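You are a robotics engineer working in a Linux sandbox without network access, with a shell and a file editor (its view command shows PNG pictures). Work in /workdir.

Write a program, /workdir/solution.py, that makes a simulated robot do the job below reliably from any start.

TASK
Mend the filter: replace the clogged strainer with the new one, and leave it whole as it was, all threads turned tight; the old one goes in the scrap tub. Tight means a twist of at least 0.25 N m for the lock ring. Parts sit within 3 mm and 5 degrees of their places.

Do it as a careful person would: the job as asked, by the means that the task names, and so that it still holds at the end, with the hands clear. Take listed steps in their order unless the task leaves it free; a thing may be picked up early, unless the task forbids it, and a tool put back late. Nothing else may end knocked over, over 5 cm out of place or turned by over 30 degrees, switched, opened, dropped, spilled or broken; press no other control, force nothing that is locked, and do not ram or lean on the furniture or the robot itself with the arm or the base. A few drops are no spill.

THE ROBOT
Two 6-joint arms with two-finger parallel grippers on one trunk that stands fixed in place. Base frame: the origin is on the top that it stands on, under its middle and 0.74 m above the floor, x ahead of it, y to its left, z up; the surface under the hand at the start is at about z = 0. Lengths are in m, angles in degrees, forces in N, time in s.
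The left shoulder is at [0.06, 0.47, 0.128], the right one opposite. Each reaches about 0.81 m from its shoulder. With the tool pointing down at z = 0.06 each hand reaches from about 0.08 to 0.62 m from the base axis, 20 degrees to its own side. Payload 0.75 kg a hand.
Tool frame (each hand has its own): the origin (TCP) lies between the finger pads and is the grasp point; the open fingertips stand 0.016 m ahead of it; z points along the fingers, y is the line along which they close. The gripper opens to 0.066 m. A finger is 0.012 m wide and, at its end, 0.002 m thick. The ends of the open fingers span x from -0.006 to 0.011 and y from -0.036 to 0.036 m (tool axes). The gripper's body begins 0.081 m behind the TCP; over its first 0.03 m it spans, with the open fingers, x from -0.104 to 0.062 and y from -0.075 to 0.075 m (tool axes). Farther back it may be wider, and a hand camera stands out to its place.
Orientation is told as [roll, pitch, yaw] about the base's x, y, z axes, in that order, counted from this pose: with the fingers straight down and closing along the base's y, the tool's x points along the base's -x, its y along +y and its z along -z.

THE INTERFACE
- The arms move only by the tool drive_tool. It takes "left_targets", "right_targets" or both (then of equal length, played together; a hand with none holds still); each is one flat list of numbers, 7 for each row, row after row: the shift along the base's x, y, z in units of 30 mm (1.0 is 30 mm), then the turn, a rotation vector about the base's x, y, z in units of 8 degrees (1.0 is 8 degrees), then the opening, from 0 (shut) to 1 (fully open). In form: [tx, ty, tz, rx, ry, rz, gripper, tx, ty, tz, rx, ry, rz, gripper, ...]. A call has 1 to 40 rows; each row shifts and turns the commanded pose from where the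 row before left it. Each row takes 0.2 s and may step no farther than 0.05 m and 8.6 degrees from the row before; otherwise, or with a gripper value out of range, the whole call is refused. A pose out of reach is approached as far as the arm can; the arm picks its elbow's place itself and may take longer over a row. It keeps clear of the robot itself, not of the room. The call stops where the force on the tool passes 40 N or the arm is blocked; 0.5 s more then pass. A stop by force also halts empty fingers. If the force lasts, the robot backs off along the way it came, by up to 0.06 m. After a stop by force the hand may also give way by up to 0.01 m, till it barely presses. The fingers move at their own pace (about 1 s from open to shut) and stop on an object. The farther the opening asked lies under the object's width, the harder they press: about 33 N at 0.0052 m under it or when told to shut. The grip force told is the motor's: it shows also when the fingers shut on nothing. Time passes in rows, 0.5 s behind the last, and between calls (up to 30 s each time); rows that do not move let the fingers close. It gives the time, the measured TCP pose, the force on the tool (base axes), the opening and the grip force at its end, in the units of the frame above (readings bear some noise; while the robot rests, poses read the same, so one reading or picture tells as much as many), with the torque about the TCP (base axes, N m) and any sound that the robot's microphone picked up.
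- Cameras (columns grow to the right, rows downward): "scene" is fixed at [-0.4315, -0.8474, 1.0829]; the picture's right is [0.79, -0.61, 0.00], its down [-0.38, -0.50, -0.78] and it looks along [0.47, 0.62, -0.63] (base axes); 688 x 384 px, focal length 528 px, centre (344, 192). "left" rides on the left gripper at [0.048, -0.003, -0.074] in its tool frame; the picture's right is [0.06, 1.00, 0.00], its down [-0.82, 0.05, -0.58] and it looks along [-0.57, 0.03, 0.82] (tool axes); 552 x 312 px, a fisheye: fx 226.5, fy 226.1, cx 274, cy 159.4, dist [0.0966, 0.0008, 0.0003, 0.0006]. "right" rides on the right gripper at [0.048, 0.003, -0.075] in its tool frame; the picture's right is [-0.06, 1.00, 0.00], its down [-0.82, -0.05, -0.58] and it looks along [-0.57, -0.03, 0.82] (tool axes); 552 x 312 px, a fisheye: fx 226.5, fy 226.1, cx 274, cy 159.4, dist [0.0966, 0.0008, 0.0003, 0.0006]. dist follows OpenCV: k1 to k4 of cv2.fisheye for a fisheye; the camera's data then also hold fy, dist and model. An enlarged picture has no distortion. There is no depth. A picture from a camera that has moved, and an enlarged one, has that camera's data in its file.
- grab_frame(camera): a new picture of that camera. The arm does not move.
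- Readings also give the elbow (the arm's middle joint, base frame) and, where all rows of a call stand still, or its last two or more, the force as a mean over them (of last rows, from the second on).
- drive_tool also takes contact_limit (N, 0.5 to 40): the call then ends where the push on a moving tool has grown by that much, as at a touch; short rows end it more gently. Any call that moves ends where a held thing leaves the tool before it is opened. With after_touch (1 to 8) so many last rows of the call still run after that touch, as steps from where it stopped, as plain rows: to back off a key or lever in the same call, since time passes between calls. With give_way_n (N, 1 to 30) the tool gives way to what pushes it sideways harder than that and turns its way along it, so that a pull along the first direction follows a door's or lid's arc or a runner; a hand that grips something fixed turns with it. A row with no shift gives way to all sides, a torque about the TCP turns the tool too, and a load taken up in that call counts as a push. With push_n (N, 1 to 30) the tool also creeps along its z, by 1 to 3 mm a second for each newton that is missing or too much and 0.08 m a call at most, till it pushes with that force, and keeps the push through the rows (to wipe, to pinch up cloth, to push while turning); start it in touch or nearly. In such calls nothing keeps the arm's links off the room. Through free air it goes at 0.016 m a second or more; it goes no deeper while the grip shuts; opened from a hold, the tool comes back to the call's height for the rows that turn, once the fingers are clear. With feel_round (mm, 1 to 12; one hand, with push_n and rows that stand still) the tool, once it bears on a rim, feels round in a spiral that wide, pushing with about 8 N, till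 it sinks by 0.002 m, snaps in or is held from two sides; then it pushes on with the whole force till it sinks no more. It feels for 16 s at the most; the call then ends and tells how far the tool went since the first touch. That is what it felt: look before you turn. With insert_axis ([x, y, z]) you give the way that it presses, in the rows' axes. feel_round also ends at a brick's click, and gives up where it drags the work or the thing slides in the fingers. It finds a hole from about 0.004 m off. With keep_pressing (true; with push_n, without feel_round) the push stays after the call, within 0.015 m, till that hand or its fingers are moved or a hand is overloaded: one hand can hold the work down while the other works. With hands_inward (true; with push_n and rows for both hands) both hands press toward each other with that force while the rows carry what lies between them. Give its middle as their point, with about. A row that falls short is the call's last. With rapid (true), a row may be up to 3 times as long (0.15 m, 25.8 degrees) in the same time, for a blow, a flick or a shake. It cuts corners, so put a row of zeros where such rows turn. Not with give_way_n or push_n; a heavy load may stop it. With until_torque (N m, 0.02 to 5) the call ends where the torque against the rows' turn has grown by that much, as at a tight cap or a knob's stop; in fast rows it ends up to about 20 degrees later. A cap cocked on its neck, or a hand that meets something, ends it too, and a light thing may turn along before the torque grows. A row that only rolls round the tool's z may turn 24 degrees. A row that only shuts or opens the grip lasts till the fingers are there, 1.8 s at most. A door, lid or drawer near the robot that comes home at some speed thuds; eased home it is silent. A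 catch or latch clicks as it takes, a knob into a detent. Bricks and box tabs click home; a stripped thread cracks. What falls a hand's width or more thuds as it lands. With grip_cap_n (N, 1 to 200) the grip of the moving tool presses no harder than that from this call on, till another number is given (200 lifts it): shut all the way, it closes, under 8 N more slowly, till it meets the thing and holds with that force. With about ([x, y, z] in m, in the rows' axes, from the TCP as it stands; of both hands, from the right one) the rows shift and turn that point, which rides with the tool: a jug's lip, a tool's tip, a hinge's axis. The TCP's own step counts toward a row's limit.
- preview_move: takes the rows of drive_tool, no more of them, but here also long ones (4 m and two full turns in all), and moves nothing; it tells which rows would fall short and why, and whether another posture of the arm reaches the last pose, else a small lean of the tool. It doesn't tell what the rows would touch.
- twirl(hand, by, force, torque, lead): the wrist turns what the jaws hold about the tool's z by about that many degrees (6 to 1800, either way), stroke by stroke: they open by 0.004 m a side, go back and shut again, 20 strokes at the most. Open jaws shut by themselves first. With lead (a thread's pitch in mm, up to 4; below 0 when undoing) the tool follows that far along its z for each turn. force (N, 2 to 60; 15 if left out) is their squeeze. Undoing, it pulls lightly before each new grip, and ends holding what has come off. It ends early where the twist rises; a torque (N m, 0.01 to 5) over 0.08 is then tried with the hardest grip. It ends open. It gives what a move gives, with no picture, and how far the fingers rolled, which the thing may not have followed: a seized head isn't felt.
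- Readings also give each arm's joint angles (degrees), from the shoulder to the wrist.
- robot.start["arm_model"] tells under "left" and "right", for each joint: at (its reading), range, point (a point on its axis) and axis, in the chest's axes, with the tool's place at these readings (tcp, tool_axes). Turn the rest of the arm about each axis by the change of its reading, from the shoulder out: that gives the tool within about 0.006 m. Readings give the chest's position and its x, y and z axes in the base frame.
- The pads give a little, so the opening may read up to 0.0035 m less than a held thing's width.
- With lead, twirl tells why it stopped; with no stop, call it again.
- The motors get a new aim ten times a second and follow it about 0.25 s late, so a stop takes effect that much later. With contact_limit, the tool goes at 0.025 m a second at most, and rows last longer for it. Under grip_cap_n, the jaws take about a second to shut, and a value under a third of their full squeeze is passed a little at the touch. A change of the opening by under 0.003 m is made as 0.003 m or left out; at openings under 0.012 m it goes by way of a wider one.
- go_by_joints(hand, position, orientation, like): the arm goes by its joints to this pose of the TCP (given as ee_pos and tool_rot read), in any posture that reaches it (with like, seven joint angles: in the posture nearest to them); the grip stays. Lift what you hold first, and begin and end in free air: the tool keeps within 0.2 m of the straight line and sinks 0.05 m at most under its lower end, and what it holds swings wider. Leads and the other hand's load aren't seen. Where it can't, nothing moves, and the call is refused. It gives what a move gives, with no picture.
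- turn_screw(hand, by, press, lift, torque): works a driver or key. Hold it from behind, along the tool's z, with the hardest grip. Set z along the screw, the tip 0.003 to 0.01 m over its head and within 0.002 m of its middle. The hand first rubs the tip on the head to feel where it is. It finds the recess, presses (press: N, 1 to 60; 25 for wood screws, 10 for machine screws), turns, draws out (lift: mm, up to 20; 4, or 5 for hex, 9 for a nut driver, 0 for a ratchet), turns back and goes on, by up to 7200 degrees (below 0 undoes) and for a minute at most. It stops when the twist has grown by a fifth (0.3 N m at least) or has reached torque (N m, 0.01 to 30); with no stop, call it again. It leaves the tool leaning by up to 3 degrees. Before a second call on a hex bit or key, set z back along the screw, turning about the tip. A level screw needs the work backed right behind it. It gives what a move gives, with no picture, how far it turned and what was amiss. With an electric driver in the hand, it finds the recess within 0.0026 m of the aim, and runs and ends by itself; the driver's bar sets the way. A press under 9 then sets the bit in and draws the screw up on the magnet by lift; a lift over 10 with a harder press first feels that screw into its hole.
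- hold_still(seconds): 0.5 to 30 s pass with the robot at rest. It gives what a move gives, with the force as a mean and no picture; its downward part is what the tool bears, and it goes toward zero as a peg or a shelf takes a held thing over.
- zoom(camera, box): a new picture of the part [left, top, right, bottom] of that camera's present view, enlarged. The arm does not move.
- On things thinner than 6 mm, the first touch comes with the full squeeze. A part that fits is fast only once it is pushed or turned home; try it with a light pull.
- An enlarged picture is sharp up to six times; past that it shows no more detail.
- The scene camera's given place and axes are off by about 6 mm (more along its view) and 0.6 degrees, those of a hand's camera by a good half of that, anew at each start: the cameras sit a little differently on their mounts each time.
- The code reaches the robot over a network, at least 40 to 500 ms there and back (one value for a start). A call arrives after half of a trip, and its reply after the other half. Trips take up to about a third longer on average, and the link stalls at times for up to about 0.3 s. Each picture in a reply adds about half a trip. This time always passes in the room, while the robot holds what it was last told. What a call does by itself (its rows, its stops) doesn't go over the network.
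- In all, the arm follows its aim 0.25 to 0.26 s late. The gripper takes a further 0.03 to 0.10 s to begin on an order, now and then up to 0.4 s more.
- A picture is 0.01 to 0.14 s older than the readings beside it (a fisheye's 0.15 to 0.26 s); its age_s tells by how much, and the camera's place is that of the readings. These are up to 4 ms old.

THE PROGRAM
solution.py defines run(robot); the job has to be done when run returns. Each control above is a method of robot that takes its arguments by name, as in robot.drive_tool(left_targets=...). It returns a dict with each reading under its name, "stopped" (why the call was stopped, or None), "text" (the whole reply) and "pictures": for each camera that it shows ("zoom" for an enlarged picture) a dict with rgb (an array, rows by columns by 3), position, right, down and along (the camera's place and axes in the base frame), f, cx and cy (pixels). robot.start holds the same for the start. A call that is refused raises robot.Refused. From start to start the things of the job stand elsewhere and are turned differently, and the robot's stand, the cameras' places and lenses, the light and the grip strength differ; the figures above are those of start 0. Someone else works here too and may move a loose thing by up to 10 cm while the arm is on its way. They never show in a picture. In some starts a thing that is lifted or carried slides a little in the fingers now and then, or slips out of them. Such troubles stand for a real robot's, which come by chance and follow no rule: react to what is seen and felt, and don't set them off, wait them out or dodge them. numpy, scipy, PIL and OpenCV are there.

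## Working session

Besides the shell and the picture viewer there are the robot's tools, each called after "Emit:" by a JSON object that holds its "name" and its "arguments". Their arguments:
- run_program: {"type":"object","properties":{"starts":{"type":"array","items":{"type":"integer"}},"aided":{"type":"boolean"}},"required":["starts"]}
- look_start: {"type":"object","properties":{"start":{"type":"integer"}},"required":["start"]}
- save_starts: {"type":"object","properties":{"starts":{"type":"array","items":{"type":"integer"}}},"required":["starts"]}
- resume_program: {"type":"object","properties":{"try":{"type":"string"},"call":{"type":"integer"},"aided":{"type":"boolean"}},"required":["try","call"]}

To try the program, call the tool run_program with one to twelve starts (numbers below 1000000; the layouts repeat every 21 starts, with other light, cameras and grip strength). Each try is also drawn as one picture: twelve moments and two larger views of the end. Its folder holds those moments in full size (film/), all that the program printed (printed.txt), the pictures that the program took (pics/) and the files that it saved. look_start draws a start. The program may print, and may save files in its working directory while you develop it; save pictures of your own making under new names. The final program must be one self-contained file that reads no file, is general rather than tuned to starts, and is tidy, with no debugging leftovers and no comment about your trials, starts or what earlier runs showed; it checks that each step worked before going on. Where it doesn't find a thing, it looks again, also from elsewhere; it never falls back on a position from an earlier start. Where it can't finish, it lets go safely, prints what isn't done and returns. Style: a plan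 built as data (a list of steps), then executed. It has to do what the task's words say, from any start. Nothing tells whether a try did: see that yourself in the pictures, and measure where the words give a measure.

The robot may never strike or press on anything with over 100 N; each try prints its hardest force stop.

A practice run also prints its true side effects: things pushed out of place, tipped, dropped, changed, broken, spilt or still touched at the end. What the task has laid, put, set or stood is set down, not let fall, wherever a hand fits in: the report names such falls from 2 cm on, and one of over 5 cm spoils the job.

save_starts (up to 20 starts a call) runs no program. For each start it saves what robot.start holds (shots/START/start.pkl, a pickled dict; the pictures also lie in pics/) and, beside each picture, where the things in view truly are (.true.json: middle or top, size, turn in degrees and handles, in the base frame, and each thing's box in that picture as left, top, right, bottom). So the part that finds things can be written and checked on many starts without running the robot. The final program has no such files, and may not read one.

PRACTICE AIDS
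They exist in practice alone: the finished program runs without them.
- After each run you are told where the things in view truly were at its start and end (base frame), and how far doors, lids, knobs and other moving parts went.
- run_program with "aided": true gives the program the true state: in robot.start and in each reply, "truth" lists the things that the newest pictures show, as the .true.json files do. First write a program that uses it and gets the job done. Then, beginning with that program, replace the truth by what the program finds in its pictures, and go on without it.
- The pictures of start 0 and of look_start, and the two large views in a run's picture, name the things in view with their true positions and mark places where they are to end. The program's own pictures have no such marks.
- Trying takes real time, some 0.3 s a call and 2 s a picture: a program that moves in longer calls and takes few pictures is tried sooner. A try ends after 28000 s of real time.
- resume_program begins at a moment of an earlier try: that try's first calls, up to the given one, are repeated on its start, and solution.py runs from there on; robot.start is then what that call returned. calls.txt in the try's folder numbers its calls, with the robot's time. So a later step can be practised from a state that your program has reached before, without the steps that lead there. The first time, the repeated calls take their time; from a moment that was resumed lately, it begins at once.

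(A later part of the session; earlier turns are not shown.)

```bash
cd /workdir && cat src/1geo.py src/2shapes.py src/2zparts.py
```

```text
"""Replace the strainer of a magnetic filter with two arms and their hand cameras.

Poses are 4 x 4 matrices in the base frame, in metres and radians; outlines of parts are in mm.
"""
from collections import namedtuple
from itertools import combinations, product

import cv2
import numpy as np
from scipy.spatial import ConvexHull
from scipy.spatial.transform import Rotation

MM = 0.001
DEG = np.pi / 180
UP = np.array([0.0, 0.0, 1.0])
TOOL_DOWN = np.diag([-1.0, 1.0, -1.0, 1.0])


class Trouble(Exception):
    """A step did not work."""


# ------------------------------------------------------------------------------------ geometry

def frame(place=(0, 0, 0), turn=(0, 0, 0)):
    """The pose at a place, turned by a rotation vector."""
    pose = np.eye(4)
    pose[:3, :3] = cv2.Rodrigues(np.array(turn, float))[0]
    pose[:3, 3] = place
    return pose


def inverse(pose):
    back = np.eye(4)
    back[:3, :3] = pose[:3, :3].T
    back[:3, 3] = -pose[:3, :3].T @ pose[:3, 3]
    return back


def carry(pose, points):
    return np.asarray(points, float) @ pose[:3, :3].T + pose[:3, 3]


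def gap(start, end):
    """The shift and the rotation vector, in base axes, that lead from one pose to another."""
    turn = Rotation.from_matrix(end[:3, :3] @ start[:3, :3].T).as_rotvec()
    return np.r_[end[:3, 3] - start[:3, 3], turn]


def moved(pose, shift=(0, 0, 0), turn=(0, 0, 0), about=None):
    """The pose turned about a point (its own origin by default) and shifted, in base axes."""
    about = pose[:3, 3] if about is None else np.asarray(about)
    return frame(about + shift, turn) @ frame(-about) @ pose


def length(vector):
    return np.linalg.norm(vector, axis=-1)


def unit(vector):
    return vector / (length(vector)[..., None] + 1e-12)


def swing(start, end):
    """The smallest rotation vector that turns one direction into another."""
    normal = np.cross(start, end)
    return unit(normal) * np.arctan2(length(normal), np.dot(start, end))


def heading(vector):
    return np.arctan2(vector[1], vector[0])


def wrapped(angle):
    return (angle + np.pi) % (2 * np.pi) - np.pi


def level(angle):
    return np.array([np.cos(angle), np.sin(angle), 0.0])


def upright(pose):
    return abs(pose[2, 2]) > 0.7


def tool_pose(place, facing, lean=0.0):
    """Fingers down, the camera looking towards `facing`, the fingertips leaning that way."""
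    return frame(place, UP * facing) @ frame(turn=(0, -lean, 0)) @ TOOL_DOWN


def doubt(*sizes):
    """The spread of a pose: along its x, y and z in mm, then about them in degrees."""
    return np.pad(sizes, (0, 6 - len(sizes))) * np.repeat([MM, DEG], 3)


class Belief:
    """A joint Gaussian estimate of named groups of unknowns, each kept in units of its spread."""

    def __init__(self):
        self.mean, self.cov = np.zeros(0), np.zeros((0, 0))
        self.slots, self.spread = {}, {}

    def reset(self, name, spread):
        if name not in self.slots:
            self.slots[name] = np.arange(len(spread)) + len(self.mean)
            self.mean = np.pad(self.mean, (0, len(spread)))
            self.cov = np.pad(self.cov, (0, len(spread)))
        self.spread[name] = np.array(spread, float)
        self.fade(name, 0.0)

    def fade(self, name, keep):
        """Keep only a share of what is known about a group."""
        slots = self.slots[name]
        self.mean[slots] *= keep
        self.cov[slots] *= keep
        self.cov[:, slots] *= keep
        self.cov[slots, slots] += 1 - keep ** 2

    def loosen(self, name, spread):
        """Allow that a group has changed by about this much."""
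        free = self.spread[name] > 0
        slots = self.slots[name][free]
        self.cov[slots, slots] += (spread[free] / self.spread[name][free]) ** 2

    def value(self, name, mean=None):
        return (self.mean if mean is None else mean)[self.slots[name]] * self.spread[name]

    def offset(self, name, mean=None):
        value = self.value(name, mean)
        return frame(value[:3], value[3:])

    def free(self, names):
        return np.concatenate([self.slots[n][self.spread[n] > 0] for n in dict.fromkeys(names)])

    def condition(self, slots, mean, cov):
        """Take over a new estimate of some unknowns and pass it on to the others."""
        old = self.cov[np.ix_(slots, slots)]
        gain = np.linalg.solve(old, self.cov[slots]).T
        self.mean = self.mean + gain @ (mean - self.mean[slots])
        self.cov = self.cov - gain @ (old - cov) @ gain.T
        self.cov = (self.cov + self.cov.T) / 2

# -------------------------------------------------------------------------------------- shapes

PAINTS = {
    "wood": (185, 150, 95), "red": (190, 25, 22), "blue": (15, 50, 135), "grey": (135, 135, 135),
    "black": (25, 23, 21), "white": (215, 210, 200), "mesh": (170, 168, 162), "bore": (80, 78, 74),
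    "slate": (55, 66, 76), "hole": (12, 14, 16), "dirt": (95, 48, 20), "yellow": (175, 150, 32),
}
PAINT_NAMES = list(PAINTS)
PAINT_COLOURS = np.array(list(PAINTS.values()), float)


def paint_codes(*names):
    return [PAINT_NAMES.index(name) for name in names]


def stepped(start, end, step=16 * MM):
    return np.linspace(start, end, int(length(end - start) / step) + 2)


class Lathe:
    """A solid of revolution about z, from rows of radius, height and the paint from there on."""

    def __init__(self, *rows):
        self.corners = np.array([row[:2] for row in rows], float) * MM
        paints = [rows[0][2]]
        for row in rows[1:-1]:
            paints.append(row[2] if len(row) > 2 else paints[-1])
        self.paints = np.array(paint_codes(*paints))
        self.start, self.end = self.corners[:-1], self.corners[1:]
        run = self.end - self.start
        self.flat = np.abs(run[:, 1]) < 1e-7
        self.slope = np.where(self.flat, 0, run[:, 0] / np.where(self.flat, 1, run[:, 1]))
        self.waist = self.start[:, 0] - self.slope * self.start[:, 1]
        self.low, self.high = np.minimum(self.start, self.end), np.maximum(self.start, self.end)
        radius, heights = self.corners[:, 0].max(), self.corners[:, 1]
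        self.box = np.array([(x, y, z) for x in (-radius, radius) for y in (-radius, radius)
                             for z in (heights.min(), heights.max())])
        self.cloud = np.array([r * level(angle) + z * UP for start, end in zip(self.start, self.end)
                               for r, z in stepped(start, end)[1:] for angle in np.arange(8) * 45 * DEG])

    def distance(self, points):
        """How far each point lies outside it, its hollows counted as filled."""
        out = length(points[:, None, :2]) - self.high[:, 0]
        up = np.maximum(self.low[:, 1] - points[:, 2:], points[:, 2:] - self.high[:, 1])
        return (np.hypot(out.clip(0), up.clip(0)) + np.maximum(out, up).clip(None, 0)).min(1)

    def hit(self, eye, rays):
        """The distance to the first face along each ray, and that face."""
        rise, girth = rays[:, 2:], self.waist + self.slope * eye[2]
        a = (rays[:, :2] ** 2).sum(1)[:, None] - (self.slope * rise) ** 2
        b = (rays[:, :2] @ eye[:2])[:, None] - self.slope * rise * girth
        with np.errstate(all="ignore"):
            root = np.sqrt(b * b - a * (eye[:2] @ eye[:2] - girth ** 2))
            wall = np.stack([(-b - root) / a, (-b + root) / a])
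            z = eye[2] + wall * rise
            inside = (z >= self.low[:, 1]) & (z <= self.high[:, 1]) & (wall > 0)
            wall = np.where(inside, wall, np.inf).min(0)
            disc = (self.start[:, 1] - eye[2]) / rise
            r = np.hypot(eye[0] + disc * rays[:, :1], eye[1] + disc * rays[:, 1:2])
            inside = (r >= self.low[:, 0]) & (r <= self.high[:, 0]) & (disc > 0)
        far = np.where(self.flat, np.where(inside, disc, np.inf), wall)
        return far.min(1), far.argmin(1)

    def edges(self, eye, spacing):
        """Points on its rims and on its contour as seen from the eye, with their tangents."""
        points, tangents = [], []
        for r, z in self.corners[self.corners[:, 0] > 0]:
            a = np.linspace(0, 2 * np.pi, max(16, int(2 * np.pi * r / spacing)), endpoint=False)
            points.append(np.c_[r * np.cos(a), r * np.sin(a), np.full(len(a), z)])
            tangents.append(np.c_[-np.sin(a), np.cos(a), np.zeros(len(a))])
        for i in np.flatnonzero(~self.flat):
            cosine = (self.waist[i] + self.slope[i] * eye[2]) / max(np.hypot(*eye[:2]), 1e-9)
            count = int(length(self.end[i] - self.start[i]) / spacing)
            if abs(cosine) < 1 and count:
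                line = np.linspace(self.start[i], self.end[i], 2 * count + 1)[1::2]
                for a in heading(eye) + np.array([1, -1]) * np.arccos(cosine):
                    points.append(line[:, :1] * level(a) + line[:, 1:] * UP)
                    tangents.append(np.tile(self.slope[i] * level(a) + UP, (count, 1)))
        return np.vstack(points), unit(np.vstack(tangents))


class Block:
    """A convex solid, from its corners and the pairs of corners whose edges show."""

    def __init__(self, corners, lines, paint):
        self.box, self.lines = np.array(corners, float) * MM, lines
        planes = ConvexHull(self.box).equations
        self.planes = planes[np.unique(planes.round(5), axis=0, return_index=True)[1]]
        self.paints = np.array(paint_codes(paint) * len(self.planes))
        self.cloud = np.vstack([self.box] + [stepped(*ends)[1:-1] for ends in combinations(self.box, 2)])

    def distance(self, points):
        return (points @ self.planes[:, :3].T + self.planes[:, 3]).max(1)

    def hit(self, eye, rays):
        facing = rays @ self.planes[:, :3].T
        with np.errstate(all="ignore"):
            far = -(self.planes[:, :3] @ eye + self.planes[:, 3]) / facing
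        entry = np.where(facing < 0, far, -np.inf)
        first, last = entry.max(1), np.where(facing > 0, far, np.inf).min(1)
        return np.where((first < last) & (first > 0), first, np.inf), entry.argmax(1)

    def edges(self, eye, spacing):
        points, tangents = [np.zeros((0, 3))], [np.zeros((0, 3))]
        for i, j in self.lines:
            count = max(1, int(length(self.box[j] - self.box[i]) / spacing))
            points.append(np.linspace(self.box[i], self.box[j], 2 * count + 1)[1::2])
            tangents.append(np.tile(self.box[j] - self.box[i], (count, 1)))
        return np.vstack(points), unit(np.vstack(tangents))


def cuboid(x, y, z, paint="black", shown=""):
    """A block between two values along each axis; its edges along the named axes show."""
    lines = [(i, i + bit) for axis, bit in zip("xyz", (4, 2, 1)) if axis in shown
             for i in range(8) if not i & bit]
    return Block(list(product(x, y, z)), lines, paint)


def finger_shapes(side):
    """One finger in tool axes, its inner face at y = 0: the tip, and the root behind it."""
    tip = [(7.8, 1.8, 16.5), (7.8, 0, 16.5), (-2.05, 0, 16.5), (-2.05, 1.8, 16.5)]
    middle = [(15.85, 20.4, -25), (12, 4, -25), (-16.95, 4, -25), (-16.95, 20.4, -25)]
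    root = [(24, 34, -55), (24, 7, -55), (-28, 7, -55), (-28, 34, -55)]
    return [Block([(x, side * y, z) for x, y, z in corners], lines, "black") for corners, lines
            in ((tip + middle, [(0, 1), (1, 2), (2, 6), (0, 4)]), (middle + root, []))]


FINGERS = {side: finger_shapes(side) for side in (1, -1)}
HAND = [cuboid((-28, 28), (-75, 75), (-111, -81)), cuboid((-28, 28), (-50, 50), (-81, -55)),
        cuboid((40, 62), (-15, 15), (-95, -69)), cuboid((-107, -65), (-22, 22), (-125, -82)),
        cuboid((-28, 28), (-36, 36), (-230, -111))]

CANISTER = Lathe((36, 0, "black"), (36, 5.8), (28.8, 11), (28.8, 100.7), (24.9, 100.7), (24.9, 114),
                 (23.8, 116), (21.9, 116), (19.7, 114.2, "hole"), (19.7, 12), (0, 12))
RING = Lathe((26.5, 17, "blue"), (26.5, 0), (29.6, 0), (29.6, 21), (22.2, 21), (22.2, 17))
LID = Lathe((0, 0, "grey"), (25, 0), (25, 3), (21.8, 3), (21.8, 38), (20.8, 39))
KNOB = Lathe((20, 39, "red"), (21.3, 39), (21.3, 51.6), (17.9, 55.8), (0, 55.8))
ROD = Lathe((0, -66.2, "grey"), (3.6, -66.2), (6.5, -63.5), (6.5, 0))
SHEATH = Lathe((0, 0, "black"), (7.7, 0), (11.4, 4), (11.4, 83.8), (12.3, 83.8), (14.8, 87.7), (14.8, 92),
               (17.9, 92), (17.9, 93.8), (16.6, 95.1), (12.4, 95.1), (12.4, 110), (9.7, 110),
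               (7.7, 108, "hole"), (7.7, 10), (0, 10))
NEW_STRAINER, OLD_STRAINER = (
    Lathe((15.4, 0, band), (16.9, 0), (18.5, 1.6), (18.5, 16), (17.8, 16, mesh), (17.8, 104, band),
          (18.5, 104), (18.5, 118.4), (16.9, 120), (15.4, 120, bore), (15.4, 0))
    for band, mesh, bore in (("white", "mesh", "bore"), ("dirt", "dirt", "hole")))
PLATE = cuboid((-100, 100), (-100, 100), (0, 9), "slate", "xy")
WIDE_SOCKET = Lathe((21, 9, "slate"), (21, 54), (15.6, 54), (12.6, 50.8, "hole"), (12.6, 9))
NARROW_SOCKET = Lathe((16.5, 9, "slate"), (16.5, 54), (11.3, 54), (8.3, 50.8, "hole"), (8.3, 9))
STUB = Lathe((13.3, 9, "slate"), (13.3, 20), (0, 20))
TUB_FLOOR = cuboid((-84, 84), (-54, 54), (0, 4), "yellow")
TUB_MOUTH = cuboid((-90, 90), (-60, 60), (46, 50), "yellow")
TUB_WALLS = [Block(carry(frame(turn=UP * quarter * 90 * DEG),
                         list(product((out - 3, out), (-half, half), (0, 50)))), [(5, 7)], "yellow")
             for quarter, (out, half) in enumerate([(90, 44), (60, 74)] * 2)]
VALVES = Lathe((72, 0, "wood"), (72, 55))
TRUNK = Lathe((45, 0, "black"), (45, 80), (20, 80), (20, 600))
```

```bash
cd /workdir && cat src/3sight.py; cat dev/full.py dev/dbg.py dev/build.sh dev/lg.sh
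```

```text
# --------------------------------------------------------------------------------------- sight

WORK_AREA = np.array([(-0.1, -0.56), (0.58, 0.5)])
UNSURE = 0.4
LIKELY, SURE, PLAIN = 0.42, 0.6, 0.72  # shares of an outline that a picture bears out
PICTURE_WORTH = 10  # the errors along an outline go together: it tells as much as so many points


class Thing:
    """Solids with an uncertain pose, on the table or riding on another thing or a hand."""

    def __init__(self, belief, name, solids):
        self.belief, self.name, self.solids = belief, name, solids
        self.parent, self.base, self.tail = None, np.eye(4), np.eye(4)
        self.box = np.vstack([solid.box for solid in solids])
        self.cloud = np.vstack([solid.cloud for solid in solids])

    def put(self, pose, spread, parent=None, pivot=0.0):
        """Expect it at this pose in the parent's frame; it may tilt about the pivot's height."""
        self.parent, self.base = parent, pose @ frame(UP * pivot)
        self.tail = frame(-UP * pivot)
        self.belief.reset(self.name, spread)

    def nudge(self, rise=0.0, spin=0.0):
        self.tail = self.tail @ frame(UP * rise, UP * spin)

    def pose(self, mean=None):
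        own = self.base @ self.belief.offset(self.name, mean) @ self.tail
        return self.parent.pose(mean) @ own if self.parent else own

    def point(self, height=0.0):
        return carry(self.pose(), UP * height)

    def lineage(self):
        return [self] + (self.parent.lineage() if self.parent else [])

    def unknowns(self):
        return [self.name] + (self.parent.unknowns() if self.parent else [])


class View:
    """A picture with its lens; points and rays are in the camera's frame."""

    def __init__(self, picture):
        self.rgb = picture["rgb"]
        self.image = cv2.GaussianBlur(self.rgb.astype(np.float32), (0, 0), 1.0)
        self.size = np.array(self.rgb.shape[1::-1])
        self.focal = np.array([picture["f"], picture.get("fy", picture["f"])])
        self.centre = np.array([picture["cx"], picture["cy"]])
        self.bend = picture["dist"] if picture.get("model") == "fisheye" else None
        axes = np.array([picture["right"], picture["down"], picture["along"]]).T
        self.told = frame(picture["position"], Rotation.from_matrix(axes).as_rotvec())

    def stretch(self, angle):
        return 1 + sum(k * angle ** (2 * i + 2) for i, k in enumerate(self.bend))

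    def pixels(self, points):
        if self.bend is None:
            return points[:, :2] / np.maximum(points[:, 2:], 1e-3) * self.focal + self.centre
        angle = np.arctan2(length(points[:, None, :2]), points[:, 2:])
        return unit(points[:, :2]) * angle * self.stretch(angle) * self.focal + self.centre

    def rays(self, pixels):
        plane = (np.asarray(pixels, float) - self.centre) / self.focal
        if self.bend is None:
            return unit(np.c_[plane, np.ones(len(plane))])
        angle = radius = length(plane[:, None])
        for _ in range(10):
            angle = radius / self.stretch(angle)
        return np.c_[unit(plane) * np.sin(angle), np.cos(angle)]

    def paints(self):
        """The nearest paint of each pixel, with the table's wood as the measure of the light."""
        middle = self.image[:130, 170:380].reshape(-1, 3)
        red, green, blue = middle.T
        wood = middle[(red > 1.1 * blue) & (blue > 0.4 * green) & (green > 50)]
        light = PAINT_COLOURS[0] / np.median(wood, axis=0) if len(wood) > 500 else 1.0
        shade = np.array([[1, -1, 0], [0, -0.6, 0.6], [0.07, 0.07, 0.07]]).T
        found, known = (np.log(rgb + 12) @ shade for rgb in (self.image * light, PAINT_COLOURS))
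        return (found @ known.T - (known ** 2).sum(1) / 2).argmax(2)


def first_hits(solids, rays):
    """For each ray: the distance to the nearest solid, which solid, which face, which paint."""
    far = np.full(len(rays), np.inf)
    solid, face, paint = np.full(len(rays), -1), np.zeros(len(rays), int), np.zeros(len(rays), int)
    for index, (shape, pose) in enumerate(solids):
        middle = carry(pose, shape.box.mean(0))
        radius = length(shape.box - shape.box.mean(0)).max()
        near = np.flatnonzero(middle @ middle - (rays @ middle) ** 2 < radius ** 2)
        if len(near):
            distance, which = shape.hit(inverse(pose)[:3, 3], rays[near] @ pose[:3, :3])
            nearer = distance < far[near]
            near, which = near[nearer], which[nearer]
            far[near], solid[near] = distance[nearer], index
            face[near], paint[near] = which, shape.paints[which]
    return far, solid, face, paint


class Outline:
    """The edges that some things should show in a view, and how the picture bears them out."""

    def __init__(self, view, camera, things, others, mean):
        self.view = view
        solids, found = [], []
        for owner, thing in enumerate(things + others):
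            pose = inverse(camera) @ thing.pose(mean)
            for shape in thing.solids:
                if owner < len(things):
                    far = length(carry(pose, shape.box.mean(0)))
                    points, tangents = shape.edges(inverse(pose)[:3, 3], 7 * far / view.focal[0])
                    seen = carry(pose, points)
                    pixels = view.pixels(seen)
                    along = view.pixels(carry(pose, points + 1e-4 * tangents)) - pixels
                    shown = (seen[:, 2] > 0.02) & ((pixels > 4) & (pixels < view.size - 5)).all(1)
                    found.append([column[shown] for column in (
                        points, pixels, unit(along[:, ::-1] * [1, -1]), length(seen),
                        np.full(len(points), owner), np.full(len(points), len(solids)))])
                solids.append((shape, pose))
        points, pixels, normals, distance, owners, own = map(np.concatenate, zip(*found))
        rays = view.rays(np.vstack([pixels - 1.2 * normals, pixels + 1.2 * normals, pixels]))
        far, solid, face, paint = (column.reshape(3, -1) for column in first_hits(solids, rays))
        shown = ((far[2] > distance - 1.2 * MM) & (solid[:2] == own).any(0)
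                 & ((solid[0] != solid[1]) | (face[0] != face[1])))
        self.points, self.pixels, self.normals = points[shown], pixels[shown], normals[shown]
        self.owners = owners[shown]
        first, second = PAINT_COLOURS[paint[:2, shown]]
        self.contrast, self.strong = unit(second - first), length(second - first) > 75
        self.hue = unit(np.cross(first, second))
        self.tinted = np.isin(paint[:2, shown], paint_codes("slate", "wood")).all(0) & self.strong

    def across(self, camera, things, mean):
        """Where the edge points fall along their normals under another estimate."""
        poses = np.array([inverse(camera) @ thing.pose(mean) for thing in things])[self.owners]
        seen = np.einsum("nij,nj->ni", poses[:, :3, :3], self.points) + poses[:, :3, 3]
        return (self.view.pixels(seen) * self.normals).sum(1)

    def matches(self, reach):
        """How far off each edge is found along its normal, and how clear it is (0 to 1).

        Between slate and wood the change of hue counts, which the board's shadow lacks.
        """
        steps = np.arange(-reach - 1, reach + 1.01, 0.5)
        grid = self.pixels[:, None] + steps[:, None] * self.normals[:, None]
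        along = self.normals[:, None, ::-1] * [1, -1]
        strip = np.mean([cv2.remap(self.view.image, (grid + side * along).astype(np.float32), None,
                                   cv2.INTER_LINEAR, borderMode=cv2.BORDER_REPLICATE)
                         for side in (-2, 0, 2)], axis=0)
        slope, steps = (strip[:, 4:] - strip[:, :-4]) / 2, steps[2:-2]
        size, signed = length(slope), (slope * self.contrast[:, None]).sum(2)
        edge = size * 0.7 + np.where(self.strong[:, None], 0.3 * signed + 0.2 * signed.clip(None, 0), 0)
        light = length(strip.mean(1))
        hue = (np.cross(strip[:, 2:-2], slope) * self.hue[:, None]).sum(2) / (light[:, None] + 1)
        edge = np.where(self.tinted[:, None], 2 * hue + 0.1 * edge, edge)
        left, middle, right = edge[:, :-2], edge[:, 1:-1], edge[:, 2:]
        peak, steps = (middle >= left) & (middle > right), steps[1:-1]
        merit = peak * np.sqrt(np.clip(middle, 0, 40)) / (1 + (steps / (0.7 * reach)) ** 2)
        best = np.arange(len(merit)), merit.argmax(1)
        bend = np.minimum(left[best] - 2 * middle[best] + right[best], -1e-6)
        fine = 0.25 * np.clip((left[best] - right[best]) / bend, -1, 1)
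        faint = 0.9 + 0.008 * light
        return steps[best[1]] + fine, peak[best] * np.clip((middle[best] / faint - 1) / 4, 0, 1)

    def best_shift(self, reach):
        """The shift of the whole outline that lays it on the most edges."""
        image = cv2.GaussianBlur(self.view.image, (0, 0), 1.5)
        slopes = [np.pad(cv2.Sobel(image, -1, *order, scale=1 / 8), ((reach,), (reach,), (0,)))
                  for order in ((1, 0), (0, 1))]
        votes = np.zeros((reach + 1, reach + 1), np.float32)
        for i in range(0, len(self.pixels), max(1, len(self.pixels) // 250)):
            u, v = np.round(self.pixels[i]).astype(int)
            window = np.s_[v:v + 2 * reach + 1:2, u:u + 2 * reach + 1:2]
            slope = slopes[0][window] * self.normals[i, 0] + slopes[1][window] * self.normals[i, 1]
            edge = slope @ self.contrast[i] if self.strong[i] else length(slope) / 2
            votes += np.clip(edge, 0, 10)
        row, column = np.unravel_index(cv2.GaussianBlur(votes, (0, 0), 1).argmax(), votes.shape)
        return 2.0 * np.array([column, row]) - reach

    def support(self):
        """The share of the outline that the picture shows where it is expected."""
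        if len(self.pixels) < 15:
            return 0.0
        off, clear = self.matches(3)
        return np.average((np.abs(off) < 1.5) & (clear > 0.2), weights=0.15 + self.strong)


def fit(belief, view, arm, things, others, good, tries):
    """Lay the things' outlines on the picture; the belief takes the result if it is good."""
    slots = belief.free(arm.camera_unknowns() + [n for thing in things for n in thing.unknowns()])
    prior, spread = belief.mean[slots], belief.cov[np.ix_(slots, slots)]
    firmness = np.linalg.inv(spread)

    def with_values(values):
        mean = belief.mean.copy()
        mean[slots] = values
        return mean

    def outline_at(values):
        mean = with_values(values)
        return Outline(view, arm.camera(mean), things, others, mean)

    def across(outline, values):
        mean = with_values(values)
        return outline.across(arm.camera(mean), things, mean)

    def refine(values, search):
        for reach in ((0, 14, 10) if search else ()) + (7, 5, 3, 3, 2):
            outline = outline_at(values)
            if len(outline.pixels) < 15:
                return 0.0, values, None, None
            here = across(outline, values)
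            slope = np.array([across(outline, values + 1e-3 * step) - here
                              for step in np.eye(len(slots))]).T / 1e-3
            if reach:
                off, clear = outline.matches(reach)
            else:
                doubt = np.sqrt(((slope @ spread) * slope).sum(1).mean())
                off = outline.normals @ outline.best_shift(int(np.clip(3.5 * doubt, 12, 160)))
            change = np.zeros(len(slots))
            for _ in range(5):
                weight = (clear / (1 + ((off - slope @ change) / (0.35 * reach)) ** 2) ** 2 / reach ** 2
                          if reach else np.full(len(off), 1e-2))
                normal = (slope.T * weight) @ slope + firmness
                change = np.linalg.solve(normal, slope.T @ (weight * off) + firmness @ (prior - values))
            values = values + change
        support = outline_at(values).support()
        surprise = (values - prior) @ firmness @ (values - prior)
        return support - 0.002 * surprise, values, normal - firmness, weight.sum()

    draws = np.random.default_rng(0).multivariate_normal(prior, spread, tries)
    results = []
    for values, search in [(prior, False), (prior, True)] + [(draw, True) for draw in draws]:
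        results.append(refine(values, search))
        merit, values, evidence, amount = max(results, key=lambda result: result[0])
        if merit > PLAIN and len(results) > 1:
            break
    if merit > good:
        pull = (evidence + firmness) @ (values - prior)
        share = min(1.0, PICTURE_WORTH / amount)
        cov = np.linalg.inv(share * evidence + firmness)
        belief.condition(slots, prior + share * cov @ pull, cov)
    return merit


def painted_share(view, near, paints):
    """For each pixel, how much it counts as having one of the paints; what is near hides it."""
    pixels = np.mgrid[2:view.size[0]:4, 2:view.size[1]:4].T
    rays = view.rays(pixels.reshape(-1, 2))
    hidden = (np.isfinite(first_hits(near, rays)[0]) | (rays[:, 2] < 0.55)).reshape(pixels.shape[:2])
    hidden = cv2.resize(cv2.dilate(hidden.astype(np.uint8), np.ones((3, 3))), tuple(view.size)) > 0
    painted = np.isin(view.paints(), paint_codes(*paints)) & ~hidden
    _, patches, sizes, _ = cv2.connectedComponentsWithStats((~painted).astype(np.uint8), connectivity=4)
    painted |= sizes[patches, cv2.CC_STAT_AREA] < 2500
    return cv2.GaussianBlur(np.where(hidden, UNSURE, painted), (0, 0), 1.5)


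def guesses(view, camera, painted, solid, rests):
    """Poses at which the solid fills a painted patch, with other paints around it; best first."""
    chosen = np.argwhere(painted[::2, ::2] > 0.6)[:, ::-1] * 2
    rays = view.rays(chosen) @ camera[:3, :3].T
    floor = camera[:3, 3] - rays * camera[2, 3] / np.minimum(rays[:, 2:], -1e-3)
    rays = rays[((floor[:, :2] > WORK_AREA[0]) & (floor[:, :2] < WORK_AREA[1])).all(1) & (rays[:, 2] < -0.55)]
    rays = rays[::len(rays) // 1500 + 1]
    middle, half = solid.box.mean(0), np.ptp(solid.box, axis=0) / 2
    inside = middle + half * list(product(*[np.linspace(-0.92, 0.92, 5) if size > 40 * MM
                                            else (-0.6, 0, 0.6) for size in half]))
    square = np.array([step[:2] / np.abs(step).max() for step in map(level, np.arange(24) * 15 * DEG)])
    found = []
    for rest in rests if len(rays) else ():
        centre = carry(rest, middle)
        around = middle + square @ np.diag(half + 7 * MM)[np.abs(rest[2, :3]) < 0.7]
        places = camera[:3, 3] + rays * (centre[2] - camera[2, 3]) / rays[:, 2:]
        spots = places[:, None] + carry(rest, np.vstack([inside, around])) - centre
        pixels = view.pixels(carry(inverse(camera), spots.reshape(-1, 3))).astype(np.float32)
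        share = cv2.remap(painted, pixels.reshape(len(places), -1, 2), None, cv2.INTER_LINEAR,
                          borderValue=UNSURE)
        score = share[:, :len(inside)].mean(1) - share[:, len(inside):].mean(1)
        found += [(score[i], places[i], moved(rest, places[i] - centre)) for i in np.argsort(-score)[:60]]
    kept = []
    for score, place, pose in sorted(found, key=lambda guess: -guess[0]):
        if score > 0.3 and all(length(place - other) > half.max() or upright(pose) != upright(rival)
                               for other, rival in kept):
            kept.append((place, pose))
    return [pose for _, pose in kept]
RESUME=None   # (run, call, start)
STOP=99
TRIES=3
DBG['rec']=True
def run(robot):
    rb=Log(robot); DBG['rb']=rb
    try:
        if RESUME: J,first=restore(rb,*RESUME)
        else: J,first=Job(rb),0
        for i,step in list(enumerate(PLAN))[first:STOP]:
            say('==',i,step.title,'call',callno()); ckpt((J,i))
            ok=attempt(J,step); tr(rb,'canister','lid','ring','magnet','strainer')
            if not ok: print('GAVE UP',i); break
        else: print('DONE'); ckpt((J,STOP))
    except Exception: say(traceback.format_exc()); print('CRASH')
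    finally: rb.save()


# ---- development aids
import pickle, time, json, traceback
np.set_printoptions(precision=4, suppress=True, linewidth=170)
def say(*a):
    with open('out.txt','a') as f: print(*a,file=f)
class Log:
    def __init__(s,robot):
        s.r=robot; s.start=robot.start; s.Refused=robot.Refused; s.log=[('start',{},s.strip(robot.start))]; s.truth={}; s.npic=0; s.take(robot.start)
    def take(s,r):
        for t in r.get('truth') or []:
            if 'centre' in t: s.truth[t['name']]=t
    def strip(s,r):
        d={k:v for k,v in r.items() if k!='pictures'}
        d['pictures']={c:{k:v for k,v in p.items() if k!='rgb'} for c,p in r.get('pictures',{}).items()}
        return d
    def __getattr__(s,n):
        f=getattr(s.r,n)
        def g(**kw):
            r=f(**kw); s.npic+=n in('zoom','grab_frame'); s.log.append((n,kw,s.strip(r))); s.take(r); s.last=r
            extra=[l for l in r['text'].split('\n') if not l.strip().startswith(('stops so far','stopped in','left_','right_','time_s','chest','head','left joints','right joints'))]
            extra=[l for l in extra if 'so far' not in l]
            extra=[l for l in extra if 'every row' not in l]
            if n not in('zoom','grab_frame') and (r.get('stopped') or extra): say('   #',callno(),n,r.get('stopped'),extra)
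            return r
        return g
    def save(s):
        pickle.dump(s.log,open('log.pkl','wb')); pickle.dump(DBG['servo'],open('servo.pkl','wb'))
def callno(): return (len(DBG['rb'].log)-1+DBG.get('base',0)) if DBG['rb'] else 0
def draw(view,o):
    im=view.rgb[:,:,::-1].copy()
    if len(o.pixels):
        off,cl=o.matches(3)
        for p,a,b in zip(o.pixels,off,cl): cv2.circle(im,tuple(np.round(p*16).astype(int)),16,(0,255,0) if abs(a)<1.5 and b>.2 else (255,0,255),-1,cv2.LINE_AA,4)
    return im
_fit=fit; DBG={'n':0,'save':True,'rb':None,'servo':[],'ims':[]}
def fit(belief,view,arm,things,others,good,tries):
    t=time.time(); rel=lambda: inverse(arm.pose())@things[0].pose(); a=rel()
    if DBG['save'] and DBG.get('rec') and good<1:
        with open(f"rec{DBG['n']+1:03d}.pkl",'wb') as f: Pk(f).dump((DBG['rb'].npic,belief,arm,things,others,good,tries,dict(DBG['rb'].truth)))
    m=_fit(belief,view,arm,things,others,good,tries); d=gap(a,rel()); DBG['n']+=1
    say(f"  fit{DBG['n']} c{callno()}",arm.side[0].upper(),getattr(things[0],'name','finger'),f'{m:.2f}','' if m>good else 'trial' if good>1 else 'FAIL',(d[:3]*1e3).round(1),(d[3:5]/DEG).round(1),f'{time.time()-t:.1f}s')
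    if good<1:
        im=draw(view,Outline(view,arm.camera(),things,others,belief.mean)); cv2.putText(im,f"{DBG['n']} {getattr(things[0],'name','finger')} {m:.2f}",(5,540),0,0.8,(255,255,255),2)
        if DBG['save']: cv2.imwrite(f"fit{DBG['n']:03d}.jpg",im,[1,85])
        else: DBG['ims'].append(im)
    return m
def state(arm,tag,goal=None):
    P=arm.pose(); e='' if goal is None else f"miss {(gap(goal,P)[:3]*1e3).round(1)} {(gap(goal,P)[3:]/DEG).round(1)}"
    say(f"[{callno()}] {tag} {arm.side} p",(P[:3,3]*1e3).round(1),e,'F',arm.force.round(1),'T',arm.torque.round(2),'o',round(arm.opening*1e3,1))
def tr(rb,*names):
    say('   truth',' | '.join(f"{n} {(np.array(t['centre'])*1e3).round().astype(int)} y{t['yaw']:.0f} t{t['tilt']}" for n,t in rb.truth.items() if any(k in n for k in names)))
class Pk(pickle.Pickler):
    def persistent_id(s,o):
        if isinstance(o,Log): return ('robot',)
        if isinstance(o,np.ndarray) and o.ndim==3 and o.size>100000: return ('robot',)
        if isinstance(o,type) and globals().get(o.__name__) is o: return ('g',o.__name__)
        if isinstance(o,(Lathe,Block)):
            for k,v in globals().items():
                if v is o: return ('g',k)
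        return None
def ckpt(C,name=''):
    n=callno()
    with open(f'ck{n}.pkl','wb') as f: Pk(f).dump((C,DBG['rb'].truth))
    say('CKPT',name,'call',n)
def restore(rb,run,n,start='*'):
    import glob
    class U(pickle.Unpickler):
        def persistent_load(s,p): return rb if p[0]=='robot' else globals()[p[1]]
    C,t=U(open(glob.glob(f'/workdir/runs/{run:03d}_start{start}/ck{n}.pkl')[0],'rb')).load(); DBG['base']=n; rb.truth={**t,**rb.truth}
    return C
_call=Arm.call
def _c(self,control,**kw):
    r=_call(self,control,**kw)
    DBG['servo'].append(dict(n=callno(),side=self.side,aim=self.aim.copy(),angles=self.angles.copy(),F=self.force.copy(),T=self.torque.copy(),stopped=r,opening=self.opening))
    return r
Arm.call=_c

TRUE={'lid':('filter lid',19.5),'sheath':('magnet sheath',55),'old strainer':('clogged strainer',60),'new strainer':('strainer',60),'canister':('filter canister',58),'board':('service board',27),'tub':('scrap tub',25)}
def relative(part,holder):
    T=DBG['rb'].truth; head=holder.lineage()[-1]
    if TRUE[part.name][0] in T and TRUE[head.name][0] in T:
        a,b=(np.array(T[TRUE[t.name][0]]['centre']) for t in(part,head)); e=part.point(TRUE[part.name][1]*MM)-head.point(TRUE[head.name][1]*MM)
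        say('      est-true',((e-(a-b))/MM).round(1),'tilt',T[TRUE[part.name][0]]['tilt'],round(float(np.degrees(np.arccos(part.pose()[2,2]))),1))
def print(*a,**k):
    import builtins
    if k: builtins.print(*a,**k)
    else: builtins.print(*a); say('!!',callno(),*a) if DBG['rb'] else None
#!/bin/bash
cd /workdir; if [ -z "$1" ]; then cat src/*.py > solution.py; else cat src/*.py dev/dbg.py "$@" > solution.py; fi; python3 -m py_compile solution.py
#!/bin/bash
# lg.sh RUN START
grep -v "trial\|CKPT\|^     \|truth\|None \[.hardest\|None \[.stops" /workdir/runs/$(printf %03d $1)_start$2/out.txt | cut -c1-${3:-170}
```

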